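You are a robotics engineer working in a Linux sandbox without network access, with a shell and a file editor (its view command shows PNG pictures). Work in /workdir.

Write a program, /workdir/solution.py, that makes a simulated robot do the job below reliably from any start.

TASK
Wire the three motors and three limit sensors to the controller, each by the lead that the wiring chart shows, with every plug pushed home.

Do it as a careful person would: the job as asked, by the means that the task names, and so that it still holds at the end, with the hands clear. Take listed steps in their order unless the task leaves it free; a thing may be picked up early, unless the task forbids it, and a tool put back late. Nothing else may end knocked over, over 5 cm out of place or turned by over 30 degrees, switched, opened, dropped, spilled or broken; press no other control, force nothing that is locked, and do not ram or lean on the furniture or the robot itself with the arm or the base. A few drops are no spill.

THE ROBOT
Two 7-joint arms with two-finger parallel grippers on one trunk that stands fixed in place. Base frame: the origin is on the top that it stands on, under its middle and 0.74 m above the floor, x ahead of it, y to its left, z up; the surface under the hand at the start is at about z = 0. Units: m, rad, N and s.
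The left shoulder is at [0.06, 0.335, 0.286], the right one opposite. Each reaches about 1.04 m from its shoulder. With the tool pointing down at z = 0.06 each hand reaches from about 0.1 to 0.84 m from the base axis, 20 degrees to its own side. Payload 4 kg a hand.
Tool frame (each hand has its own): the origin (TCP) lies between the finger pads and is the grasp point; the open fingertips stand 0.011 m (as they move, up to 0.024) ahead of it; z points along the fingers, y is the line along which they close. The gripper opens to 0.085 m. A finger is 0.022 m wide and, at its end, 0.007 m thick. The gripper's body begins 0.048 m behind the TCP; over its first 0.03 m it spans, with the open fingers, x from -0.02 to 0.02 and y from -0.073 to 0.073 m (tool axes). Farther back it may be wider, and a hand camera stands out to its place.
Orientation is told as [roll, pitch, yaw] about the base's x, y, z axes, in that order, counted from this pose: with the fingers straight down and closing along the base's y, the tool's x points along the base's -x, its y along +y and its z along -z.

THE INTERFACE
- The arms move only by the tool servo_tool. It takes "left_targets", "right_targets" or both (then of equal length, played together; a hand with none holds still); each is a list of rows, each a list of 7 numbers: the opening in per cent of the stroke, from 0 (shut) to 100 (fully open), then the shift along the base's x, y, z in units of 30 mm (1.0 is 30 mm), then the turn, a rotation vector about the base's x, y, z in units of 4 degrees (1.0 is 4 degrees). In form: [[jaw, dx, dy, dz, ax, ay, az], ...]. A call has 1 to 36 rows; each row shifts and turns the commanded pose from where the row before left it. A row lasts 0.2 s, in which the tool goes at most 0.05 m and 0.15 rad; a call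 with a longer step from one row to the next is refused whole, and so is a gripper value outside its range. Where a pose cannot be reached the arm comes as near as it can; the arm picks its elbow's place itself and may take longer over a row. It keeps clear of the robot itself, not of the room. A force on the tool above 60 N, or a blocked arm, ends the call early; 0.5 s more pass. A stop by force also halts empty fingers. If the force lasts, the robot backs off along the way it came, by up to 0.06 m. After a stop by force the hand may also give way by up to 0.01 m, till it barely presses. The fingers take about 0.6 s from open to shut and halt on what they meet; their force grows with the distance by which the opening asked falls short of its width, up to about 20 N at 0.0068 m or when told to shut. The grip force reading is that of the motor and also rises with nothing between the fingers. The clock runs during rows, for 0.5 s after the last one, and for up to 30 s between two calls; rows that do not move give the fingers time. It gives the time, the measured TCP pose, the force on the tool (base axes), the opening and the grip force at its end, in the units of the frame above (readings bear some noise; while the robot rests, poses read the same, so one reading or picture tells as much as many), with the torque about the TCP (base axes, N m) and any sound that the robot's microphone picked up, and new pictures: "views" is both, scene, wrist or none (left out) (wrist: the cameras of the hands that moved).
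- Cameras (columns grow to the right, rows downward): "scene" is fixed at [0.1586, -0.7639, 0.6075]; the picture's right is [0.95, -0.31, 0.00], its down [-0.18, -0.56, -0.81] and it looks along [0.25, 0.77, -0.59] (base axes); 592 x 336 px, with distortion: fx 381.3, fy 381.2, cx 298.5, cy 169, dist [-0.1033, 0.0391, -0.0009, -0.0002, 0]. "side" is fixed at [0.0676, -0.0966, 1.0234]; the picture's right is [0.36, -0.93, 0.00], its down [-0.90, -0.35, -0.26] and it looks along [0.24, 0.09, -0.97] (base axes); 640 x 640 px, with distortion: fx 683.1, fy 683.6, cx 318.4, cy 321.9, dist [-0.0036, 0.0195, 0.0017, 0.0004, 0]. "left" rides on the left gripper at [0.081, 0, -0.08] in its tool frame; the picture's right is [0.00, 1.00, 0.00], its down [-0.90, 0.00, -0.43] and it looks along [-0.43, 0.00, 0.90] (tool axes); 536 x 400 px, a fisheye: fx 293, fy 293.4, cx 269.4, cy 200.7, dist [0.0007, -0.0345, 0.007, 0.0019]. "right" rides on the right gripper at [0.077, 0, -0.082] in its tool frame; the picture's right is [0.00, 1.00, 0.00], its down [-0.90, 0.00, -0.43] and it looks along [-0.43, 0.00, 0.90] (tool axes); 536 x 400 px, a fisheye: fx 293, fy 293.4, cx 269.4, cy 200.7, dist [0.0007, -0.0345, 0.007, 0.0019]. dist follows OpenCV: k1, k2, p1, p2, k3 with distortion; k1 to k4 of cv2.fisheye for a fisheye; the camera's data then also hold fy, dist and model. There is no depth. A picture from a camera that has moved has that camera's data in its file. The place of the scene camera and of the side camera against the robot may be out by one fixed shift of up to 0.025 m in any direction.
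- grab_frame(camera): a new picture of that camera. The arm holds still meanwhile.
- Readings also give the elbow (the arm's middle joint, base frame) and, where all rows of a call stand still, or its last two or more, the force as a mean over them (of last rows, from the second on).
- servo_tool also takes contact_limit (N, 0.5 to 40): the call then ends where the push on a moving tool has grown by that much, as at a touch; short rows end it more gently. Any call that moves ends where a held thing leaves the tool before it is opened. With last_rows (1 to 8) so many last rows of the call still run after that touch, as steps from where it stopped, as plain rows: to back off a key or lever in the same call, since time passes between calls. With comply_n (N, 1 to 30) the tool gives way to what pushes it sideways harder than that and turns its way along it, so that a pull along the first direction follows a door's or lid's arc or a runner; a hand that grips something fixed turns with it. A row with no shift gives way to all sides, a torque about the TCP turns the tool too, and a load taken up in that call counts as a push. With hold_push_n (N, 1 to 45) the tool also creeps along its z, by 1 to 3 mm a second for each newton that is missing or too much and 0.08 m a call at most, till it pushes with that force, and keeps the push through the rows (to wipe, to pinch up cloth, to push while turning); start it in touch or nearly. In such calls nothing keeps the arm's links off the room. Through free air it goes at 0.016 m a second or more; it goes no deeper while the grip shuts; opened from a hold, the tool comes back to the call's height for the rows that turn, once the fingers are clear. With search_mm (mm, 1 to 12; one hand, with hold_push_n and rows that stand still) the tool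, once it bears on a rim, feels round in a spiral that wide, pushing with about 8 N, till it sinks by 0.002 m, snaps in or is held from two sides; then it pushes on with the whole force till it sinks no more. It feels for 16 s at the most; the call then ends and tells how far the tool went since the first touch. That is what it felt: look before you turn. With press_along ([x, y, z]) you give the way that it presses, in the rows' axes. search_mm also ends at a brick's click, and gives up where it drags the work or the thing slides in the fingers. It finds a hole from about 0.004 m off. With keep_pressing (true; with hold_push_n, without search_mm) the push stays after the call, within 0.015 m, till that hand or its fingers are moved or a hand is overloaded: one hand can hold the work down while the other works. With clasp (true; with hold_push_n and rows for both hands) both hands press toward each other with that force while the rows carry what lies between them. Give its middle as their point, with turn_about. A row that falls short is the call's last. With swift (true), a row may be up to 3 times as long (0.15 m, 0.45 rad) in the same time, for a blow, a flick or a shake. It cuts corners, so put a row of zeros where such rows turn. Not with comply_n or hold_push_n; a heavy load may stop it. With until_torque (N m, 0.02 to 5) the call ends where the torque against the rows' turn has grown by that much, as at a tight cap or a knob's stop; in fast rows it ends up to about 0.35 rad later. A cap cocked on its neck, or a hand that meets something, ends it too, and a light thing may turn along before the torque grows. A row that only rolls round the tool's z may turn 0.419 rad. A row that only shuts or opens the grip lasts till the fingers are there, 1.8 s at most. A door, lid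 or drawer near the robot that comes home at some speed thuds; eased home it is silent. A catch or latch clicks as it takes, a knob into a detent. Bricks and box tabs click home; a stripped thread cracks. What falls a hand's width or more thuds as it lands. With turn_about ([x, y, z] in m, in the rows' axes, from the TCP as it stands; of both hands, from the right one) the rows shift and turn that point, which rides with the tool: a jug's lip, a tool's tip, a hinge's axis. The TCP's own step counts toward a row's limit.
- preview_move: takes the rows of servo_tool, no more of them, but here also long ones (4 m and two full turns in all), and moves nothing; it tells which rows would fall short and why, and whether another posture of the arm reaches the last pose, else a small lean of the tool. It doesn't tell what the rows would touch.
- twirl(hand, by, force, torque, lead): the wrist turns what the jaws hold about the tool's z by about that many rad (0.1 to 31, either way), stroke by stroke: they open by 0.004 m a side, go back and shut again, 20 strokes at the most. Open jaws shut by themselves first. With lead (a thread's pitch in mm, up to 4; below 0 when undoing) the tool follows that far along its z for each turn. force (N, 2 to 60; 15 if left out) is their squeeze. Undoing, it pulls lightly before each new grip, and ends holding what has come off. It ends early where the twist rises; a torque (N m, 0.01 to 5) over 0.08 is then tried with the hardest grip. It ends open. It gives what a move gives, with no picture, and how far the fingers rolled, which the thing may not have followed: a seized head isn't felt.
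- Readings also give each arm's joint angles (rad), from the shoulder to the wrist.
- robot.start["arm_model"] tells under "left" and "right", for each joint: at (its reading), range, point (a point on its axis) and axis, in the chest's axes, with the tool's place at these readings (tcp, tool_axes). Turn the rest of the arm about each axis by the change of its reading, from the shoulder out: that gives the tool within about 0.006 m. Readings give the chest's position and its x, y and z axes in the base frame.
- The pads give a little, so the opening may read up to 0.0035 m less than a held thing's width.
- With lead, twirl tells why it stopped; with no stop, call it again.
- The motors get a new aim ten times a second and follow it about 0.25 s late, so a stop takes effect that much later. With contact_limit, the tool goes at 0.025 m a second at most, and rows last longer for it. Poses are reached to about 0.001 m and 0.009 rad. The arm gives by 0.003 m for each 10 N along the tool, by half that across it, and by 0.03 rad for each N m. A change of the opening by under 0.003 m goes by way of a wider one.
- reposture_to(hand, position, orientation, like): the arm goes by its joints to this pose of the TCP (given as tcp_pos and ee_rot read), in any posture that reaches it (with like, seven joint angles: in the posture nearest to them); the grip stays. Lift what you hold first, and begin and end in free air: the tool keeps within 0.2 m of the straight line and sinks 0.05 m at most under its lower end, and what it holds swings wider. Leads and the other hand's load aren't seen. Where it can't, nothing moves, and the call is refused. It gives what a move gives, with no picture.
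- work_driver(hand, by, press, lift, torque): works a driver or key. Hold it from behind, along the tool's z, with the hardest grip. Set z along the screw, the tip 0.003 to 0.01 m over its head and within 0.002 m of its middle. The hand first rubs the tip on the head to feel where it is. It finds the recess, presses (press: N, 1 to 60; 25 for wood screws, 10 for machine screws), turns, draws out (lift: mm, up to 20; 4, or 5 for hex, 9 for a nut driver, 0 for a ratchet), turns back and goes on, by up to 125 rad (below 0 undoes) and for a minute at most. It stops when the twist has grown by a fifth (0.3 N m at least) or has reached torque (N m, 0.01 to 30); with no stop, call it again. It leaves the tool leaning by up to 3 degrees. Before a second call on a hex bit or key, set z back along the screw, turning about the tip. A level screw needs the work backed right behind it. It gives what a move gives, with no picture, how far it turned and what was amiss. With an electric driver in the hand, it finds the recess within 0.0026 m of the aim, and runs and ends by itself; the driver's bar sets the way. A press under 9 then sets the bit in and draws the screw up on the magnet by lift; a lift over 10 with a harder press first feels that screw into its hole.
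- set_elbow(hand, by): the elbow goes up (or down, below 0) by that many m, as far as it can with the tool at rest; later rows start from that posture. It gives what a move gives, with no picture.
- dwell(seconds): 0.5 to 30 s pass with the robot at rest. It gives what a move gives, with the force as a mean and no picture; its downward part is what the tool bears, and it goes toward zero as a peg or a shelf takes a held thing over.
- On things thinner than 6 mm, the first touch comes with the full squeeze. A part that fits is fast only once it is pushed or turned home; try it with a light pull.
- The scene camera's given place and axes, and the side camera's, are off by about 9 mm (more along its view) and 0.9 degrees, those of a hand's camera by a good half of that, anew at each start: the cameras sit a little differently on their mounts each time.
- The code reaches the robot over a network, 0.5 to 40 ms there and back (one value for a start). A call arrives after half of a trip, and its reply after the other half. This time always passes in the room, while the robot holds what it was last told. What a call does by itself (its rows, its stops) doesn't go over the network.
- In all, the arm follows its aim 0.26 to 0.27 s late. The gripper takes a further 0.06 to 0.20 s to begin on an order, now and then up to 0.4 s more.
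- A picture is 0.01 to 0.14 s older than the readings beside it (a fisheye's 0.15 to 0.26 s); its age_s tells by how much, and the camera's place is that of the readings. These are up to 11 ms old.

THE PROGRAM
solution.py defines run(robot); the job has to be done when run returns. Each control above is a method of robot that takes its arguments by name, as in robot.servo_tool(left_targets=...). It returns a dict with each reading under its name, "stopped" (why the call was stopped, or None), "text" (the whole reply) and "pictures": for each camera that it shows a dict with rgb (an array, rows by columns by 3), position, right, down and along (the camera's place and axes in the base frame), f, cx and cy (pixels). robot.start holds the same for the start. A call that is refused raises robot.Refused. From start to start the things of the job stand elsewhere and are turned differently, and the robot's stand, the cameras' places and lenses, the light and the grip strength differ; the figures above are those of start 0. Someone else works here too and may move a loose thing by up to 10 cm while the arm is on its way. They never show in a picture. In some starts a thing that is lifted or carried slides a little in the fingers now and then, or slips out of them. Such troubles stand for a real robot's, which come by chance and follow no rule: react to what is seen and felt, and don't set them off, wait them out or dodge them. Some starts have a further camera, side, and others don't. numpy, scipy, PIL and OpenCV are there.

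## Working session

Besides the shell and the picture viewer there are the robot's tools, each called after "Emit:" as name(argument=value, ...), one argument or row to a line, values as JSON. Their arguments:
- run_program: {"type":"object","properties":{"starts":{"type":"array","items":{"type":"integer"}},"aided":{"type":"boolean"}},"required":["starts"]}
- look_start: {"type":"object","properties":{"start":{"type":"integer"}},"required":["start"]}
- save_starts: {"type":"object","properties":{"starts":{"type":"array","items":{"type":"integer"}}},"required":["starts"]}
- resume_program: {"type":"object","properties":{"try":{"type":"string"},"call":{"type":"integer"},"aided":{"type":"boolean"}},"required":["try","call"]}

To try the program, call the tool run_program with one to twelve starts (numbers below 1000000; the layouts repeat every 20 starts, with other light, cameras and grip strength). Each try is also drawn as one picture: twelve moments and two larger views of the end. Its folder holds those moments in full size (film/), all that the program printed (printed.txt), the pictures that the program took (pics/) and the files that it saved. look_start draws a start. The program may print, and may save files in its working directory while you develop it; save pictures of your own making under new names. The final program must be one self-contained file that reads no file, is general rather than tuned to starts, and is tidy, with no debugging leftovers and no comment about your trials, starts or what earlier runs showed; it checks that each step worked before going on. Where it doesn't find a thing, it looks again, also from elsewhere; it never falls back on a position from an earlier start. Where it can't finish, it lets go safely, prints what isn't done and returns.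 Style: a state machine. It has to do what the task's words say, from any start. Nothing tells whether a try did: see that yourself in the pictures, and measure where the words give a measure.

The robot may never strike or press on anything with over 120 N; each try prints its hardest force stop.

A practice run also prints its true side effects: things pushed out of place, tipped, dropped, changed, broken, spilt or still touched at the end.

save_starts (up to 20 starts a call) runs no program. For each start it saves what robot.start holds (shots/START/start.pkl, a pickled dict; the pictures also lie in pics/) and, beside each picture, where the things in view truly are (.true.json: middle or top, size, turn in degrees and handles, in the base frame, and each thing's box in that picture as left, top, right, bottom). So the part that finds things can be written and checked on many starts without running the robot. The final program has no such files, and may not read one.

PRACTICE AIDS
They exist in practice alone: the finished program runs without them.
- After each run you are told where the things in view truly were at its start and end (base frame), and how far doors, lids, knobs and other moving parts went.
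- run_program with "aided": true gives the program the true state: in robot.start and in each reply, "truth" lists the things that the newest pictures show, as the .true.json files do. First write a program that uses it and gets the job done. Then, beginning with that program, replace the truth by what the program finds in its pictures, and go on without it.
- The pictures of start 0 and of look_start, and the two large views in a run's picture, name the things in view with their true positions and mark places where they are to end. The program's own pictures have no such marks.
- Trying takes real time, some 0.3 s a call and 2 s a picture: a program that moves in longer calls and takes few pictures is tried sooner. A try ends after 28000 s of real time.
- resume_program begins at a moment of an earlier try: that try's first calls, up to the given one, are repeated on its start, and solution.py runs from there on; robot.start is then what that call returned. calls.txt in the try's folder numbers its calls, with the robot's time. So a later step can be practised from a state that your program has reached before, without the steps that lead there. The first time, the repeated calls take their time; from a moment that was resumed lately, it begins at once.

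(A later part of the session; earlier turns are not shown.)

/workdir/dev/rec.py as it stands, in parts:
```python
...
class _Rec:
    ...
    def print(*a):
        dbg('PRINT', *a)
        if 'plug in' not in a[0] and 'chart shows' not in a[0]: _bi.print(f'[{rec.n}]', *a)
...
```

```bash
cd /workdir; ls runs/008_start8 | head -5; grep -v -E 'STATE|option|survey' runs/008_start8/log.txt | cut -c1-210 | head -130
```

```text
calls.txt
d_0022_001_close.jpg
d_0024_002_close.jpg
d_0028_003_grip.jpg
d_0030_004_grip.jpg
[0 0s] row 0.8008 0.481 0.2383 0.7113
[5 11s] calibrated right (474.0 240.0 33.0 | 0.0 0.0 0.0) (-1.3 -3.9 -1.1 | -0.1 -0.4 0.2)
[13 34s] calibrated left (473.4 239.4 33.0 | 0.0 0.0 0.1) (1.9 -4.2 3.6 | -0.1 -0.3 0.7)
[15 38s] PRINT The chart shows: X MOTOR green, Y MOTOR red, Z MOTOR blue, X LIMIT purple, Y LIMIT yellow, Z LIMIT white
[19 46s] take green to X MOTOR left
[22 58s] close 0.75 (0.5 -1.5 0.0 | 0.0 0.0 -0.6) (408.2 585.4 8.0 | 0.0 0.0 84.2)
[24 61s] close 0.78 (-0.5 0.0 0.4 | -0.1 1.9 -0.1) (408.1 584.9 8.4 | -0.1 1.9 84.1)
[26 65s] down 0.0 0.03 (-1.1 0.0 -4.4 | 0.0 -11.0 -0.0) err (-0.8 -1.5 1.2 | -0.3 -0.2 0.1) low 0.0003 None
[27 66s] shut 0.0181 [0.2, 0.0, -0.4] 24.5
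[28 67s] grip 0.81 0.0181 change (0.3 1.2 0.4 | 0.0 1.2 0.7) is (1.4 1.2 -42.0 | 0.1 12.4 0.7)
[29 72s] carried 0.0181 [0.1, -0.3, -0.4]
[30 73s] grip 0.82 0.0181 change (-0.2 -1.4 -0.2 | -0.0 -0.6 0.3) is (1.2 -0.2 -42.2 | 0.2 11.8 1.0)
[35 81s]     servo_tool ['heard: snap'] stopped in row 5 (left hand): it sank and bears again, or is held from two sides; the comm
[35 81s] pressed True short -2.6 moved (19.5 -0.2 -0.8 | -0.4 2.0 -0.2) [-2.6, -0.3, -1.6] stopped in row 5 (left hand): it sank and bears again, or is held from two sides; the commanded pose is now the measure
[38 85s] seat X MOTOR 0.84 (1.9 -0.4 0.0 | 0.0 0.0 -0.3)
[38 85s] PRINT X MOTOR: green plug in
[41 91s] take purple to LIMITS X left
[44 102s] close 0.7 (1.4 -0.4 0.0 | 0.0 0.0 -1.9) (416.1 268.7 7.0 | 0.0 0.0 101.7)
[46 104s] close 0.72 (-0.9 0.5 1.1 | 0.9 1.6 0.1) (415.8 267.8 8.1 | 0.9 1.6 101.7)
[49 109s] down 2.1 0.026 (-1.8 -0.2 -1.8 | -8.0 -5.0 0.7) err (2.2 0.9 1.4 | -0.1 0.2 -0.3) low -0.0002 None
[50 110s] shut 0.0143 [0.7, -0.1, 1.0] 25.1
[51 112s] grip 0.7 0.0143 change (0.8 1.2 1.0 | 0.0 0.9 0.2) is (5.3 1.2 -44.1 | 0.0 5.7 0.2)
[52 116s] carried 0.014 [0.1, -1.5, -0.6]
[53 118s] grip 0.85 0.014 change (-0.2 -1.3 -0.8 | -0.0 -3.5 0.3) is (5.0 -0.0 -44.9 | 0.0 2.2 0.5)
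[57 124s]     servo_tool ['heard: snap'] stopped in row 5 (left hand): it sank and bears again, or is held from two sides; the comm
[57 124s] pressed True short -2.2 moved (16.0 0.3 -0.2 | -0.6 1.7 -0.2) [-1.7, -0.1, 0.3] stopped in row 5 (left hand): it sank and bears again, or is held from two sides; the commanded pose is now the measured
[60 128s] seat LIMITS X 0.84 (0.8 0.0 0.0 | 0.0 0.0 -0.2)
[60 128s] PRINT LIMITS X: purple plug in
[63 134s] take yellow to LIMITS Y left
[65 143s] close 0.73 (-0.8 -0.4 0.0 | 0.0 0.0 -0.1) (436.1 462.5 7.0 | 0.0 0.0 90.6)
[67 146s] close 0.74 (-1.9 0.8 2.7 | 2.1 1.5 -0.6) (435.3 460.5 9.7 | 2.1 1.5 90.1)
[73 153s] down 4.1 0.026 (-2.1 0.2 0.6 | -15.1 -4.8 1.3) err (-1.2 0.6 0.7 | 0.1 0.1 0.1) low 0.0008 None
[74 155s] shut 0.0154 [-0.7, -0.8, 1.4] 25.1
[75 156s] grip 0.73 0.0154 change (1.5 1.4 1.3 | -0.0 1.2 -1.0) is (2.4 1.4 -46.9 | -0.1 6.2 -1.0)
[76 161s] carried 0.0143 [0.6, 0.4, 0.0]
[77 162s] grip 0.85 0.0143 change (-0.5 -1.7 -0.5 | -0.0 -0.7 0.4) is (1.9 -0.3 -47.4 | -0.1 5.6 -0.6)
[82 169s]     servo_tool ['heard: snap'] stopped in row 5 (left hand): it sank and bears again, or is held from two sides; the comm
[82 169s] pressed True short -1.4 moved (15.6 -0.5 1.4 | -0.3 1.9 -0.3) [-1.5, 0.9, 1.0] stopped in row 5 (left hand): it sank and bears again, or is held from two sides; the commanded pose is now the measured 
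[85 173s] seat LIMITS Y 0.81 (1.0 -0.8 0.0 | 0.0 0.0 -0.2)
[85 173s] PRINT LIMITS Y: yellow plug in
[87 176s] take green to MOTORS X left
[90 188s] close 0.72 (0.2 -0.6 0.0 | 0.0 0.0 0.3) (352.2 224.7 8.0 | 0.0 0.0 -75.4)
[92 190s] close 0.74 (0.2 0.1 -0.2 | 1.2 0.8 0.1) (352.4 224.5 7.8 | 1.2 0.8 -75.3)
[94 194s] down 0.0 0.03 (-1.1 0.0 -4.4 | -0.0 -11.0 0.0) err (-0.4 1.0 1.9 | -0.1 -0.1 0.2) low -0.0003 None
[95 196s] shut 0.0178 [-1.2, -1.0, 3.4] 25.0
[96 197s] grip 0.69 0.0178 change (-0.1 -1.1 -0.1 | 0.0 0.4 0.4) is (1.2 -1.1 -42.4 | 0.1 11.5 0.4)
[97 201s] carried 0.0178 [0.4, -0.1, -0.1]
[98 202s] grip 0.83 0.0178 change (-0.8 1.0 0.1 | 0.0 -0.9 -0.6) is (0.5 -0.2 -42.2 | -0.0 10.6 -0.2)
[103 214s]     servo_tool ['heard: snap'] stopped in row 5 (left hand): it sank and bears again, or is held from two sides; the comm
[103 214s] pressed True short -2.6 moved (19.5 -0.6 -0.6 | 0.7 1.5 -0.2) [-1.2, 0.8, -0.3] stopped in row 5 (left hand): it sank and bears again, or is held from two sides; the commanded pose is now the measure
[106 218s] seat MOTORS X 0.85 (1.3 -0.6 0.0 | 0.0 0.0 -0.1)
[106 218s] PRINT MOTORS X: green plug in
[110 228s] take blue to MOTORS Z left
[112 235s] close 0.73 (0.1 -0.8 0.0 | 0.0 0.0 0.9) (289.6 107.3 8.0 | 0.0 0.0 -91.3)
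[114 238s] close 0.75 (-0.1 -0.0 0.3 | 1.6 0.2 0.3) (289.6 107.4 8.3 | 1.6 0.2 -91.0)
[116 242s] down 0.0 0.03 (-1.1 -0.0 -4.4 | -0.0 -11.0 0.0) err (-0.7 -1.1 0.1 | 0.3 0.1 -0.2) low 0.0014 None
[117 244s] shut 0.018 [-0.3, -0.1, -0.2] 25.0
[118 245s] grip 0.7 0.018 change (0.2 -1.4 0.2 | -0.0 0.7 -0.1) is (1.6 -1.4 -43.2 | -0.0 11.6 -0.1)
[119 249s] carried 0.018 [0.8, 0.6, -0.5]
[120 251s] grip 0.85 0.018 change (-1.3 0.8 0.2 | 0.0 -1.7 -0.1) is (0.4 -0.6 -42.8 | -0.0 9.8 -0.2)
[125 258s]     servo_tool ['heard: snap'] stopped in row 5 (left hand): it sank and bears again, or is held from two sides; the comm
[125 258s] pressed True short -2.3 moved (20.1 0.3 -0.1 | -0.4 1.4 -0.1) [-0.5, 0.4, 0.0] stopped in row 5 (left hand): it sank and bears again, or is held from two sides; the commanded pose is now the measured
[128 262s] seat MOTORS Z 0.78 (2.1 -0.0 0.0 | 0.0 0.0 -0.3)
[128 262s] PRINT MOTORS Z: blue plug in
[130 266s] take blue to Z MOTOR left
[132 273s] close 0.72 (0.5 -0.5 0.0 | 0.0 0.0 2.0) (344.4 544.4 8.0 | 0.0 0.0 63.6)
[134 277s] close 0.76 (-1.3 0.4 1.2 | 1.2 1.7 -0.7) (343.5 543.4 9.2 | 1.2 1.7 62.9)
[138 284s] down 0.0 0.03 (-1.1 0.0 -4.4 | 0.0 -11.0 -0.0) err (-0.3 0.3 0.7 | 0.1 0.1 0.0) low 0.0008 None
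[139 285s] shut 0.0179 [0.1, 0.4, 1.3] 24.5
[140 287s] grip 0.78 0.0179 change (0.5 0.9 0.6 | 0.0 1.4 0.4) is (1.2 0.9 -42.3 | 0.1 12.2 0.4)
[141 290s] carried 0.0179 [0.5, 0.3, -0.2]
[142 292s] grip 0.86 0.0179 change (0.2 -1.4 -0.5 | 0.0 -0.2 -0.1) is (1.3 -0.5 -42.8 | 0.1 12.1 0.3)
[146 299s]     servo_tool ['heard: snap'] stopped in row 5 (left hand): it sank and bears again, or is held from two sides; the comm
[146 299s] pressed True short -2.6 moved (19.9 0.0 0.0 | 0.0 2.0 0.1) [-1.0, -0.2, 0.0] stopped in row 5 (left hand): it sank and bears again, or is held from two sides; the commanded pose is now the measured o
[149 302s] seat Z MOTOR 0.82 (2.1 -0.5 0.0 | 0.0 0.0 -0.4)
[149 302s] PRINT Z MOTOR: blue plug in
[151 306s] take purple to X LIMIT left
[154 316s] close 0.72 (-2.1 -1.3 0.0 | 0.0 0.0 1.4) (456.5 -108.3 7.0 | 0.0 0.0 -66.6)
[156 319s] close 0.74 (-0.7 -0.2 1.4 | 1.2 1.4 0.1) (456.0 -107.7 8.4 | 1.2 1.4 -66.5)
[158 323s] down 4.6 0.026 (-2.1 -0.2 0.6 | 15.1 -4.8 -1.3) err (0.8 1.1 1.0 | 0.2 0.1 0.2) low 0.0009 None
[159 325s] shut 0.0153 [0.8, -0.3, 1.8] 24.7
[160 326s] grip 0.7 0.0153 change (0.8 -1.6 0.8 | 0.0 0.8 0.7) is (3.4 -1.6 -47.5 | 0.1 5.8 0.7)
[161 330s] carried 0.0153 [0.2, -0.2, 0.4]
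[162 331s] grip 0.78 0.0153 change (-0.6 1.0 -1.5 | 0.0 1.2 0.4) is (2.6 -0.6 -49.0 | 0.1 7.0 1.0)
[165 337s]     servo_tool ['heard: snap'] stopped in row 5 (left hand): it sank and bears again, or is held from two sides; the comm
[165 337s] pressed True short -2.2 moved (15.6 0.7 0.9 | 1.0 3.3 0.1) [-1.5, 0.2, -0.9] stopped in row 5 (left hand): it sank and bears again, or is held from two sides; the commanded pose is now the measured o
[168 340s] seat X LIMIT 0.81 (0.9 0.2 0.0 | 0.0 0.0 -0.2)
[168 340s] PRINT X LIMIT: purple plug in
[170 344s] take yellow to Y LIMIT left
[172 351s] close 0.73 (-1.4 -0.3 0.0 | 0.0 0.0 0.7) (387.5 -66.6 7.0 | 0.0 0.0 -50.8)
[174 354s] close 0.75 (-1.5 -0.5 1.9 | -5.9 0.7 -2.2) (386.2 -65.8 8.9 | -5.9 0.7 -53.0)
[176 358s] down 0.0 0.026 (-1.3 0.0 -3.4 | -0.0 -11.0 0.0) err (-1.3 -0.1 -1.5 | 0.0 -0.0 0.3) low 0.0032 None
[177 359s] shut 0.0136 [-0.2, 0.3, 0.6] 24.4
[178 360s] grip 0.78 0.0136 change (0.5 -1.1 0.9 | 0.0 0.1 0.3) is (1.3 -1.1 -45.5 | 0.1 11.1 0.3)
[179 364s] carried 0.0136 [0.9, -0.1, -0.1]
[180 365s] grip 0.86 0.0136 change (-0.6 0.6 -0.0 | -0.0 0.6 -0.7) is (0.7 -0.4 -45.4 | -0.1 11.7 -0.4)
[185 373s]     servo_tool ['heard: snap'] stopped in row 5 (left hand): it sank and bears again, or is held from two sides; the comm
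[185 373s] pressed True short -1.4 moved (14.8 -0.8 0.3 | 0.5 2.7 -0.1) [-1.7, 0.8, 0.6] stopped in row 5 (left hand): it sank and bears again, or is held from two sides; the commanded pose is now the measured 
[188 376s] seat Y LIMIT 0.83 (1.1 -0.3 0.0 | 0.0 0.0 0.0)
[188 376s] PRINT Y LIMIT: yellow plug in
[190 380s] take white to Z LIMIT left
[192 387s] close 0.81 (-0.5 -0.9 0.0 | 0.0 0.0 0.2) (293.7 51.9 7.0 | 0.0 0.0 -94.1)
[194 390s] close 0.81 (-1.3 0.2 1.6 | 0.5 0.8 0.3) (294.0 53.2 8.6 | 0.5 0.8 -93.8)
[196 394s] down 0.0 0.026 (-1.3 -0.0 -3.4 | -0.0 -11.0 0.0) err (-0.8 -1.6 0.7 | 0.2 -0.0 -0.1) low 0.0009 None
[197 395s] shut 0.0139 [-1.1, -0.2, 0.6] 24.3
[198 396s] grip 0.88 0.0139 change (0.6 -1.0 0.7 | 0.0 0.0 0.5) is (2.0 -1.0 -43.2 | 0.1 11.0 0.5)
[199 401s] carried 0.0139 [-0.3, -0.2, -0.3]
[200 402s] grip 0.82 0.0139 change (-0.7 0.7 -0.6 | 0.0 -1.5 -0.2) is (1.1 -0.4 -43.6 | 0.1 9.5 0.3)
[203 408s]     servo_tool ['heard: snap'] stopped in row 5 (left hand): it sank and bears again, or is held from two sides; the comm
[203 408s] pressed True short -1.7 moved (16.2 0.0 0.2 | 1.3 1.8 -0.2) [-0.5, 0.0, 0.3] stopped in row 5 (left hand): it sank and bears again, or is held from two sides; the commanded pose is now the measured o
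[206 411s] seat Z LIMIT 0.9 (0.6 0.2 0.0 | 0.0 0.0 -0.4)
[206 411s] PRINT Z LIMIT: white plug in
[208 416s] take white to LIMITS Z left
[211 426s] close 0.86 (1.1 0.2 0.0 | 0.0 0.0 0.2) (264.1 255.1 7.0 | 0.0 0.0 99.4)
[213 428s] close 0.87 (-0.6 -0.0 1.1 | -1.4 0.4 -0.4) (264.2 254.5 8.1 | -1.4 0.4 99.0)
[216 433s] down 0.0 0.026 (-1.3 -0.0 -3.4 | -0.0 -11.0 0.0) err (-0.3 0.1 -1.4 | -0.1 -0.1 0.1) low 0.0029 None
[217 435s] shut 0.0139 [-0.1, 0.3, 0.6] 24.8
[218 436s] grip 0.86 0.0139 change (0.7 1.3 0.7 | 0.0 0.0 0.4) is (2.5 1.3 -45.4 | 0.1 11.2 0.4)
[219 441s] carried 0.0139 [0.7, -0.5, 0.3]
[220 442s] grip 0.87 0.0139 change (-0.5 -1.8 -0.9 | -0.0 -4.2 0.0) is (1.9 -0.5 -46.2 | 0.1 7.0 0.5)
[224 453s]     servo_tool ['heard: snap'] stopped in row 5 (left hand): it sank and bears again, or is held from two sides; the comm
[224 453s] pressed True short -1.8 moved (15.9 0.3 0.3 | 0.9 1.3 -0.0) [-0.8, -0.4, 0.0] stopped in row 5 (left hand): it sank and bears again, or is held from two sides; the commanded pose is now the measured 
[227 457s] seat LIMITS Z 0.94 (1.1 -0.0 0.0 | 0.0 0.0 -0.2)
[227 457s] PRINT LIMITS Z: white plug in
[230 464s] take red to MOTORS Y left
[232 471s] close 0.79 (-0.8 -1.4 0.0 | 0.0 0.0 1.8) (226.6 23.7 8.0 | 0.0 0.0 -79.9)
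[234 474s] close 0.81 (-1.5 0.4 1.9 | -0.2 1.4 -0.1) (226.7 25.2 9.9 | -0.2 1.4 -80.1)
[239 481s] down 0.0 0.03 (-1.1 0.0 -4.4 | -0.0 -11.0 0.0) err (-0.6 0.7 -1.1 | -0.2 -0.1 0.2) low 0.0026 None
[240 482s] shut 0.018 [-0.4, -1.5, -0.2] 24.6
[241 483s] grip 0.76 0.018 change (0.8 -1.2 0.8 | 0.0 1.4 0.4) is (2.3 -1.2 -44.0 | 0.1 12.5 0.4)
```

```bash
cd /workdir/dev; cat > sv.py <<'E'
import sys,glob,cv2,numpy as np
# sv.py run start kind(s|d) [from to] [scale]
d=f'/workdir/runs/{int(sys.argv[1]):03d}_start{sys.argv[2]}'; kind=sys.argv[3]
lo,hi=(int(sys.argv[4]),int(sys.argv[5])) if len(sys.argv)>5 else (0,9999)
fs=[f for f in sorted(glob.glob(f'{d}/{kind[0]}_*.jpg')) if lo<=int(f.split('/')[-1][2:6])<=hi and kind[1:] in f.split('/')[-1]]
ims=[cv2.imread(f) for f in fs]
if kind[0]=='s':
    k=0.68 if len(ims)>6 else 1; cols=3 if len(ims)>6 else 2
    ims=[cv2.resize(i,None,fx=k,fy=k,interpolation=cv2.INTER_AREA) for i in ims][:18]
else: cols=min(7,len(ims)); ims=ims[:35]
ims+=[ims[0]*0]*(-len(ims)%cols)
cv2.imwrite('/workdir/v/a.png',np.vstack([np.hstack(ims[i:i+cols]) for i in range(0,len(ims),cols)])); print(len(fs))
E
python3 sv.py 8 13 s
```

```text
21
```

View /workdir/v/a.png

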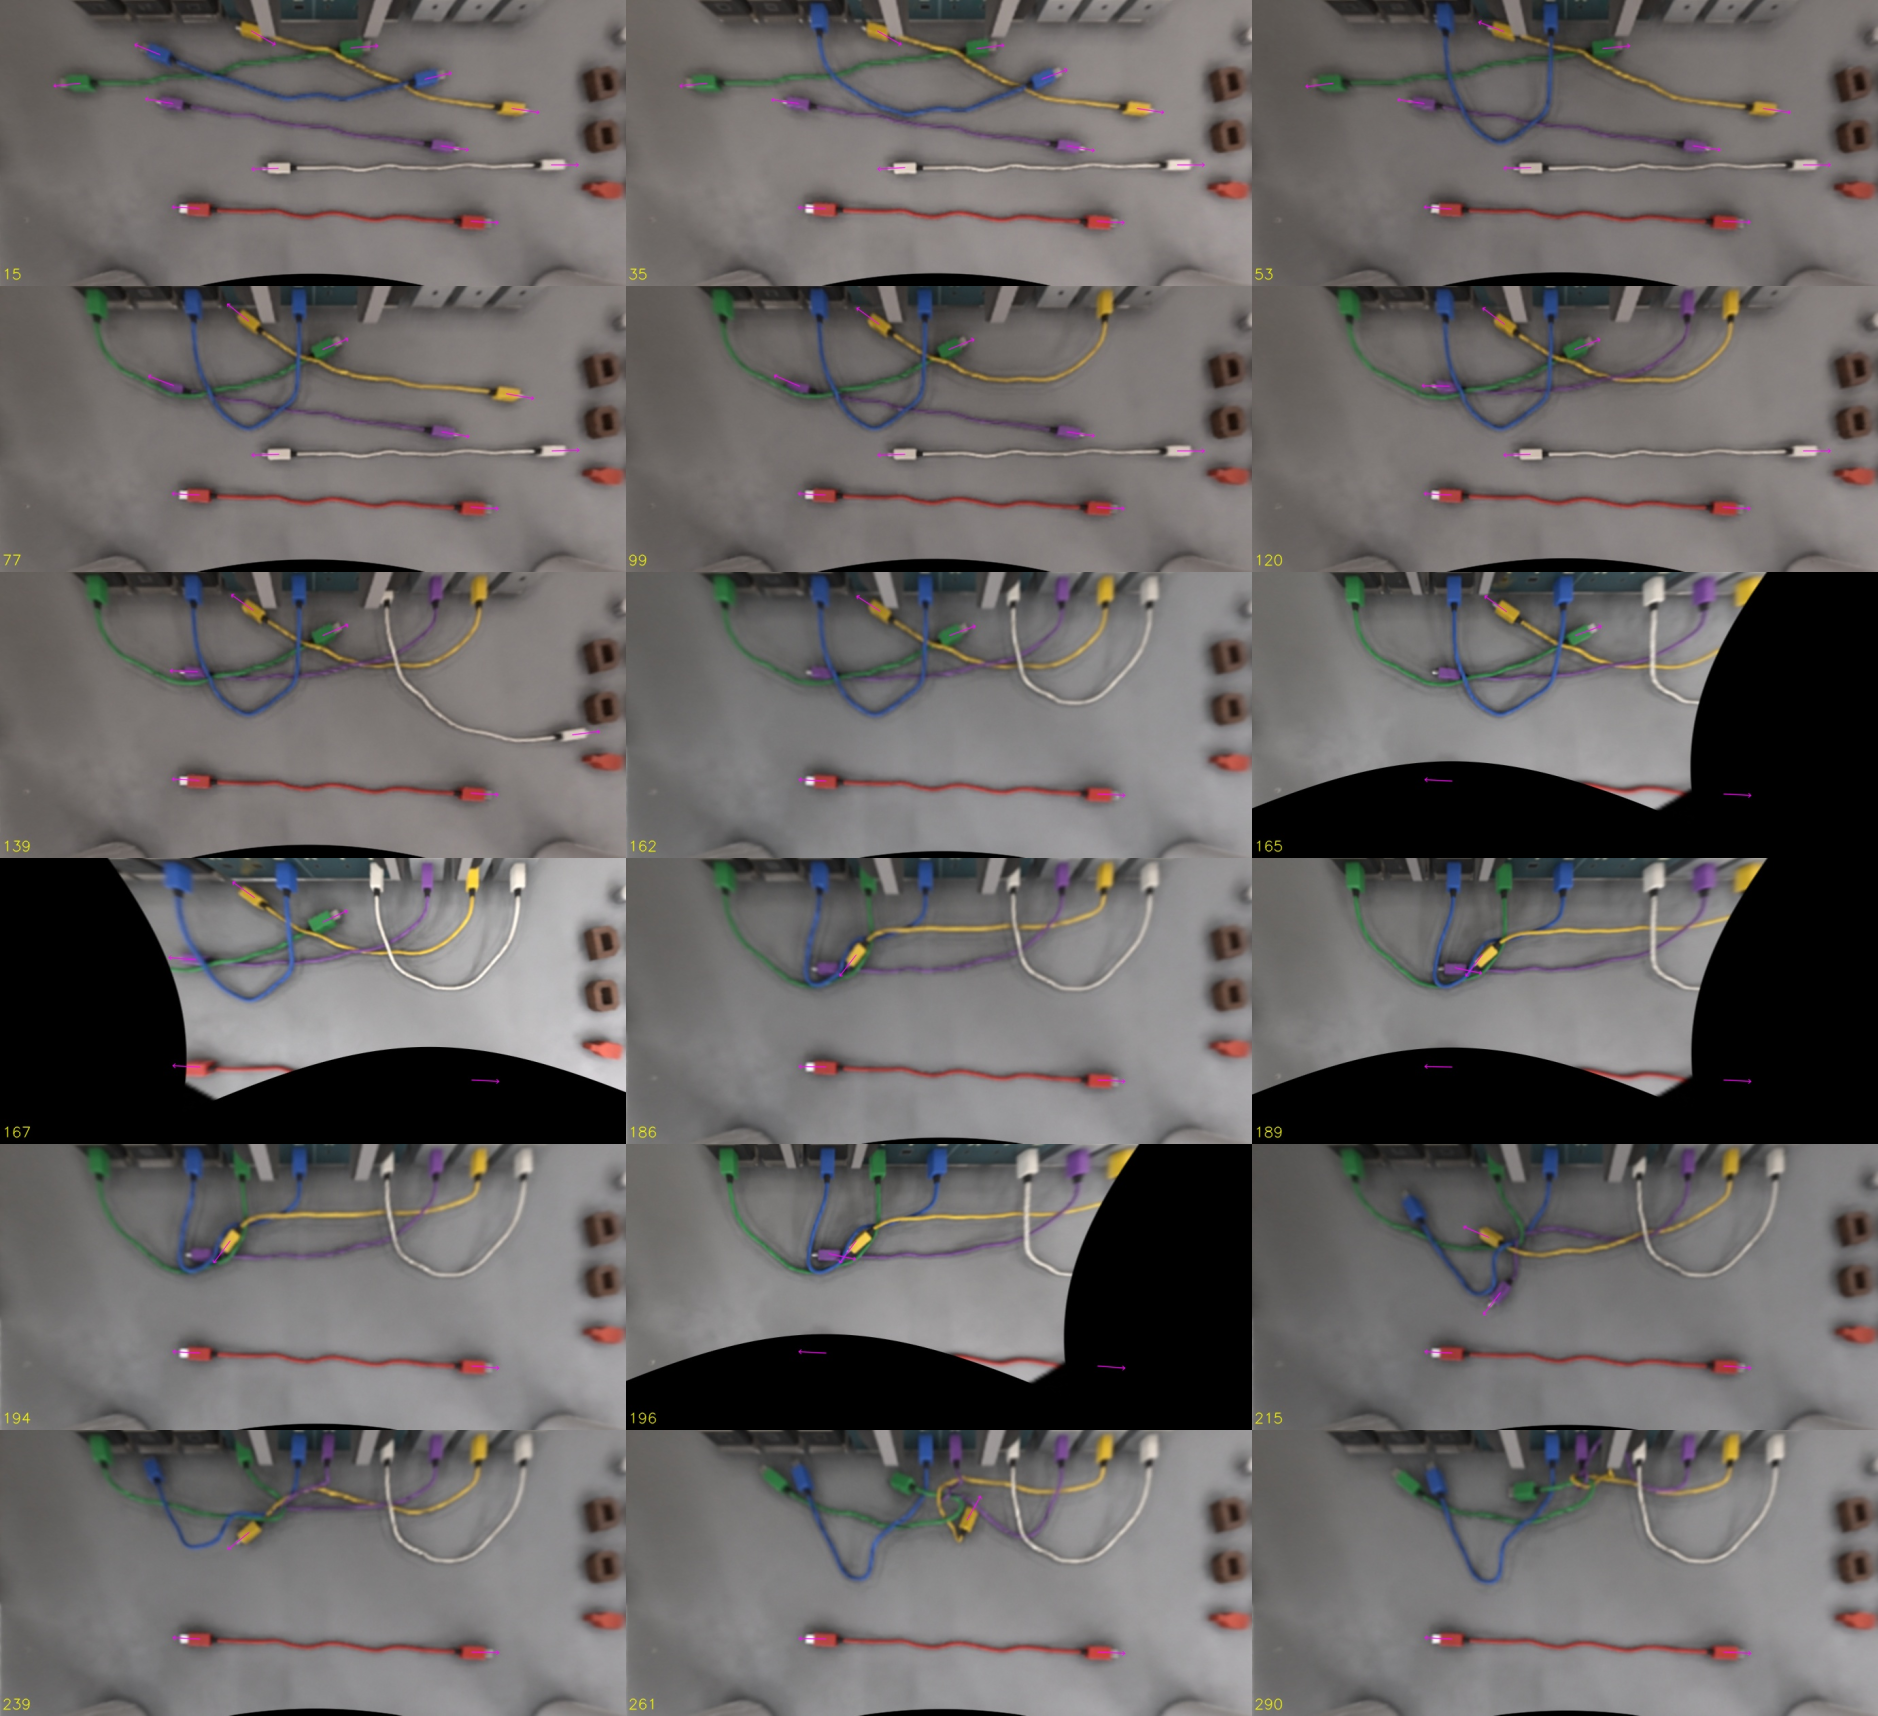

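```bash
cd /workdir/dev; python3 sv.py 8 7 s; cp ../v/a.png ../v/b.png; python3 sv.py 8 8 s; grep -E 'take|PRINT|shut|force|carried' ../runs/008_start7/log.txt | cut -c1-150 | grep -v 'plug in'; grep -E 'shut' ../runs/008_start{8,13}/log.txt | cut -c1-70 | grep -v -E '0.01[34]|0.017[89]|0.018'
```

```text
22
15
[18 45s] PRINT The chart shows: X MOTOR green, Y MOTOR red, Z MOTOR blue, X LIMIT purple, Y LIMIT yellow, Z LIMIT white
[20 48s] take yellow to Y LIMIT left
[28 66s] shut 0.0142 [-0.3, -0.1, 1.2] 38.7
[30 71s] carried 0.0142 [0.6, 0.5, 0.6]
[40 88s] take green to X MOTOR left
[47 103s] shut 0.0179 [0.4, 0.2, -0.5] 39.4
[49 109s] carried 0.0179 [-1.0, 0.1, -0.1]
[58 125s] take purple to X LIMIT left
[65 140s] shut 0.0142 [-0.1, 0.5, 0.7] 38.7
[67 146s] carried 0.0142 [0.1, 0.2, -1.1]
[78 164s] take white to Z LIMIT left
[86 183s] shut 0.0149 [-0.9, -0.1, 2.0] 39.3
[88 188s] carried 0.0142 [0.6, 0.9, 0.2]
[100 216s] take yellow to LIMITS Y left
[107 230s] shut 0.0144 [0.1, 1.1, 0.4] 38.9
[109 235s] carried 0.0144 [0.5, 0.3, -0.4]
[119 250s] take green to MOTORS X left
[126 266s] shut 0.0185 [-0.6, -0.2, -0.1] 38.8
[128 271s] carried 0.0185 [-0.1, -0.1, 0.0]
[137 288s] take blue to Z MOTOR left
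[146 305s] shut 0.018 [0.2, -0.6, -0.7] 39.4
[148 310s] carried 0.018 [0.3, -0.6, -0.8]
[165 345s] take red to Y MOTOR left
[172 361s] shut 0.018 [-0.5, -0.9, -1.3] 38.9
[174 367s] carried 0.018 [0.2, 0.0, -1.0]
[185 391s] take blue to MOTORS Z left
[192 408s] shut 0.0002 [0.5, 1.2, 13.8] 31.2
[194 411s] PRINT GRASP: blue plug: the fingers did not take it squarely
[203 434s] take purple to LIMITS X left
[211 452s] shut 0.0149 [-0.8, 0.0, 0.7] 38.8
[213 457s] carried 0.0144 [0.7, 0.3, -0.1]
[224 478s] take blue to MOTORS Z left
[232 498s]     servo_tool [] stopped in row 3 (left hand): the force on the tool passed its limit at 60 N (the readings
[232 498s] shut 0.0 [1.5, -0.4, 3.0] 31.6
[234 501s] PRINT GRASP: blue plug: the fingers did not take it squarely
[237 508s] take red to MOTORS Y left
[243 525s]     servo_tool [] stopped in row 10 (left hand): the force on the tool changed by as much as was asked; the 
[243 525s] down 6.4 0.025 (-2.3 1.4 2.9 | -26.1 -4.5 2.2) err (-0.2 0.4 -1.3 | -0.1 -0.2 0.0) low 0.0026 stopped in row 10 (left hand): the force on t
[244 526s] shut 0.0 [0.8, 1.3, 16.5] 31.5
[246 530s] PRINT GRASP: red plug: the fingers did not take it squarely
[249 535s] take red to MOTORS Y left
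[255 551s] PRINT GRASP: red plug: something is in the fingers' way
[269 580s] PRINT Not done: no plug is known to be home in Z MOTOR, MOTORS X, MOTORS Y, MOTORS Z, LIMITS Z, Z LIMIT.
[269 580s] PRINT sim 580 real 1083 cpu 93
../runs/008_start8/log.txt:[74 155s] shut 0.0154 [-0.7, -0.8, 1.4] 25.
../runs/008_start8/log.txt:[159 325s] shut 0.0153 [0.8, -0.3, 1.8] 24.
../runs/008_start8/log.txt:[260 522s] shut 0.0196 [-0.2, -0.6, 4.4] 25
../runs/008_start8/log.txt:[275 552s] shut 0.0195 [-0.2, -0.8, 0.5] 25
../runs/008_start13/log.txt:[318 682s] shut 0.0 [0.7, -0.4, 2.2] 32.6
../runs/008_start13/log.txt:[331 708s] shut 0.0 [4.7, 1.5, 12.2] 30.2
```

View /workdir/v/b.png

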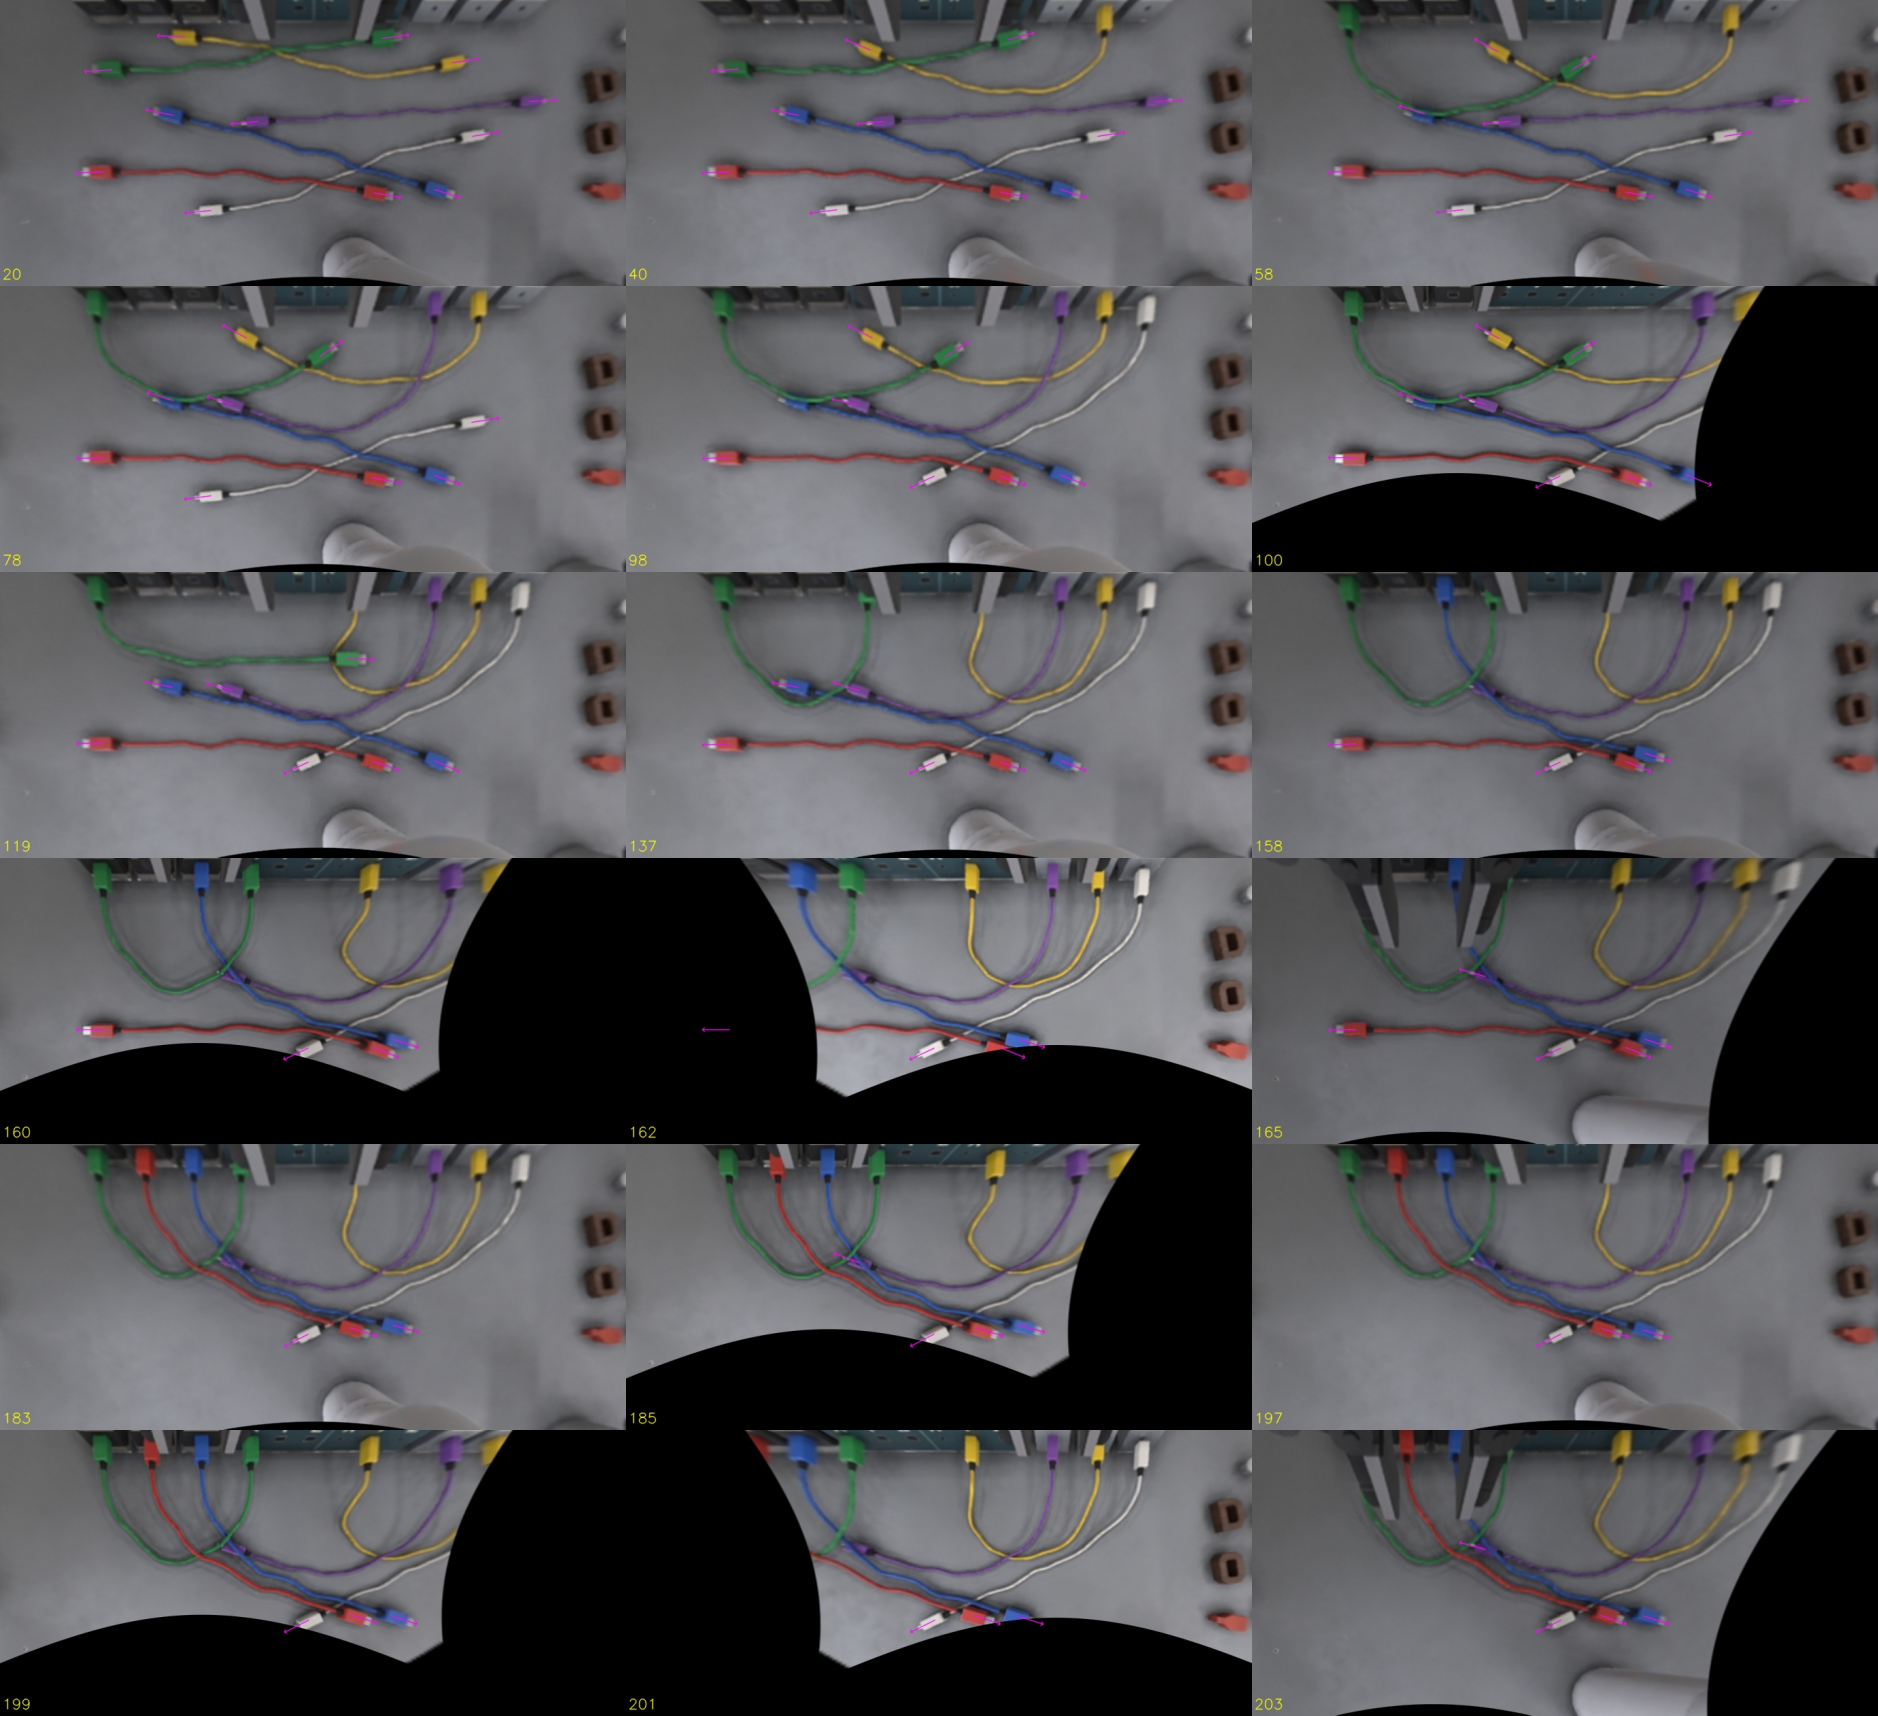

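View /workdir/v/a.png

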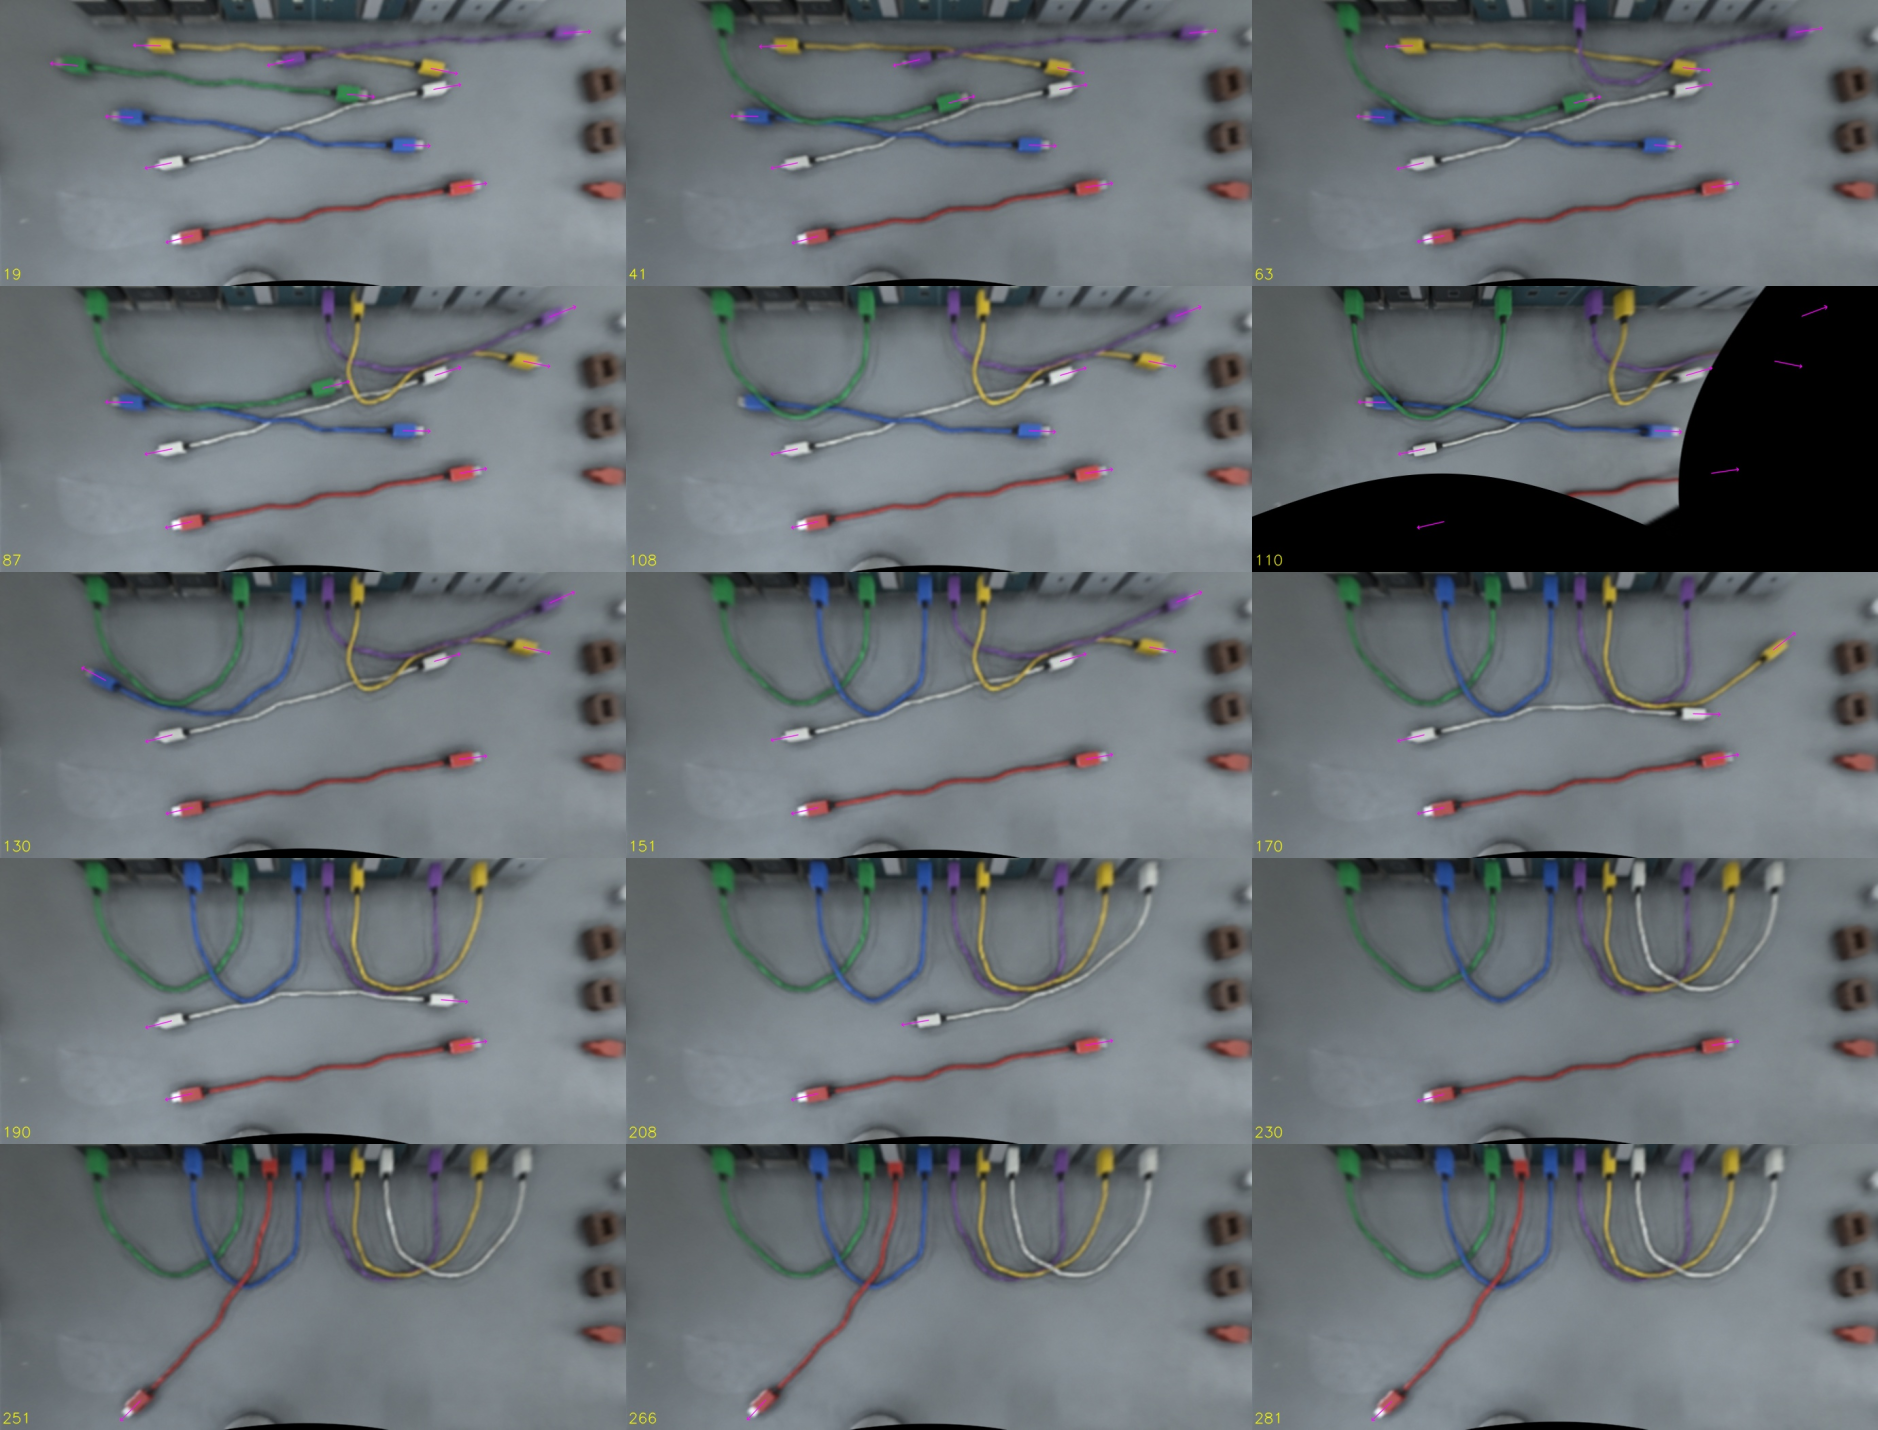

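```bash
cd /workdir/dev; tail -22 ../runs/008_start7/log.txt | cut -c1-120; grep -E 'seat' ../runs/008_start8/log.txt | tail -12; cat ../runs/008_start0/log.txt | cut -c1-200;  cat ../runs/008_start0/calls.txt | cut -c1-200; python3 sv.py 8 7 d 186 269
```

```text
[258 557s] survey [('red', 0.69, -244.0, -51.0, -108), ('blue', 0.64, -217.0, -110.0, -169), ('blue', 0.59, -9.0, 147.0,
[258 557s] STATE CHOOSE
[258 557s] option blue 0.4 None
[258 557s] option white 10.0 None
[258 557s] STATE TUG
[258 557s] TUG wanted
[258 557s] STATE VERIFY
[261 566s] seat X MOTOR 0.79 (-0.2 -1.2 0.0 | 0.0 0.0 0.8)
[261 566s] seat Y MOTOR 0.82 (0.1 -0.7 0.0 | 0.0 0.0 0.1)
[261 566s] seat Z MOTOR 0.12 (-3.6 -0.7 0.0 | 0.0 0.0 0.4)
[263 569s] seat MOTORS X 0.8 (-1.6 -1.2 0.0 | 0.0 0.0 1.6)
[263 569s] seat MOTORS Y 0.08 (8.9 -0.2 0.0 | 0.0 0.0 0.1)
[263 569s] seat MOTORS Z 0.09 (-10.7 -0.2 0.0 | 0.0 0.0 -0.1)
[265 572s] seat LIMITS X 0.72 (0.0 0.1 0.0 | 0.0 0.0 -0.2)
[265 572s] seat LIMITS Y 0.79 (-0.7 0.4 0.0 | 0.0 0.0 -0.6)
[265 572s] seat LIMITS Z 0.04 (-2.5 -0.4 0.0 | 0.0 0.0 -0.4)
[267 576s] seat X LIMIT 0.78 (0.2 -0.3 0.0 | 0.0 0.0 -0.1)
[267 576s] seat Y LIMIT 0.81 (0.3 -0.2 0.0 | 0.0 0.0 0.0)
[267 576s] seat Z LIMIT 0.82 (-7.7 1.1 0.0 | 0.0 0.0 -1.4)
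[267 576s] STATE PARK
[269 580s] PRINT Not done: no plug is known to be home in Z MOTOR, MOTORS X, MOTORS Y, MOTORS Z, LIMITS Z, Z LIMIT.
[269 580s] PRINT sim 580 real 1083 cpu 93
[284 569s] seat X MOTOR 0.74 (1.5 -0.3 0.0 | 0.0 0.0 -0.5)
[284 569s] seat Y MOTOR 0.04 (9.6 0.1 0.0 | 0.0 0.0 -0.0)
[284 569s] seat Z MOTOR 0.72 (1.9 -0.7 0.0 | 0.0 0.0 0.2)
[286 572s] seat MOTORS X 0.78 (1.1 -0.3 0.0 | 0.0 0.0 -0.3)
[286 572s] seat MOTORS Y 0.75 (1.3 -0.3 0.0 | 0.0 0.0 -0.1)
[286 572s] seat MOTORS Z 0.71 (1.7 -0.2 0.0 | 0.0 0.0 0.5)
[288 576s] seat LIMITS X 0.76 (0.6 -0.0 0.0 | 0.0 0.0 -0.6)
[288 576s] seat LIMITS Y 0.7 (1.0 -0.8 0.0 | 0.0 0.0 -0.3)
[288 576s] seat LIMITS Z 0.91 (1.4 -0.3 0.0 | 0.0 0.0 0.2)
[290 579s] seat X LIMIT 0.73 (0.2 0.3 0.0 | 0.0 0.0 -0.9)
[290 579s] seat Y LIMIT 0.77 (0.7 -0.2 0.0 | 0.0 0.0 0.1)
[290 579s] seat Z LIMIT 0.77 (0.4 -0.3 0.0 | 0.0 0.0 -0.1)
[0 0s] STATE FIND_DEVICES
[0 0s] row 0.7781 0.4645 -0.0632 0.3998
[0 0s] STATE CALIBRATE
[7 14s] calibrated left (475.1 -61.2 33.0 | 0.0 0.0 0.1) (5.0 11.4 -4.1 | 0.2 -0.2 -0.1)
[7 14s] PRINT CALIBRATE: the left arm finds no way there
[7 14s] STATE PARK
[7 14s] PRINT PARK: the left arm finds no way there
[7 14s] PRINT Not done: no plug is known to be home in X MOTOR, Y MOTOR, Z MOTOR, MOTORS X, MOTORS Y, MOTORS Z, LIMITS X, LIMITS Y, LIMITS Z, X LIMIT, Y LIMIT, Z LIMIT.
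[7 14s] PRINT sim 14 real 29 cpu 10
1 2.7 s reposture_to
2 3.5 s servo_tool
3 7.1 s reposture_to
4 7.9 s servo_tool
5 9.4 s servo_tool
6 11.8 s servo_tool
7 14.1 s servo_tool
25
```

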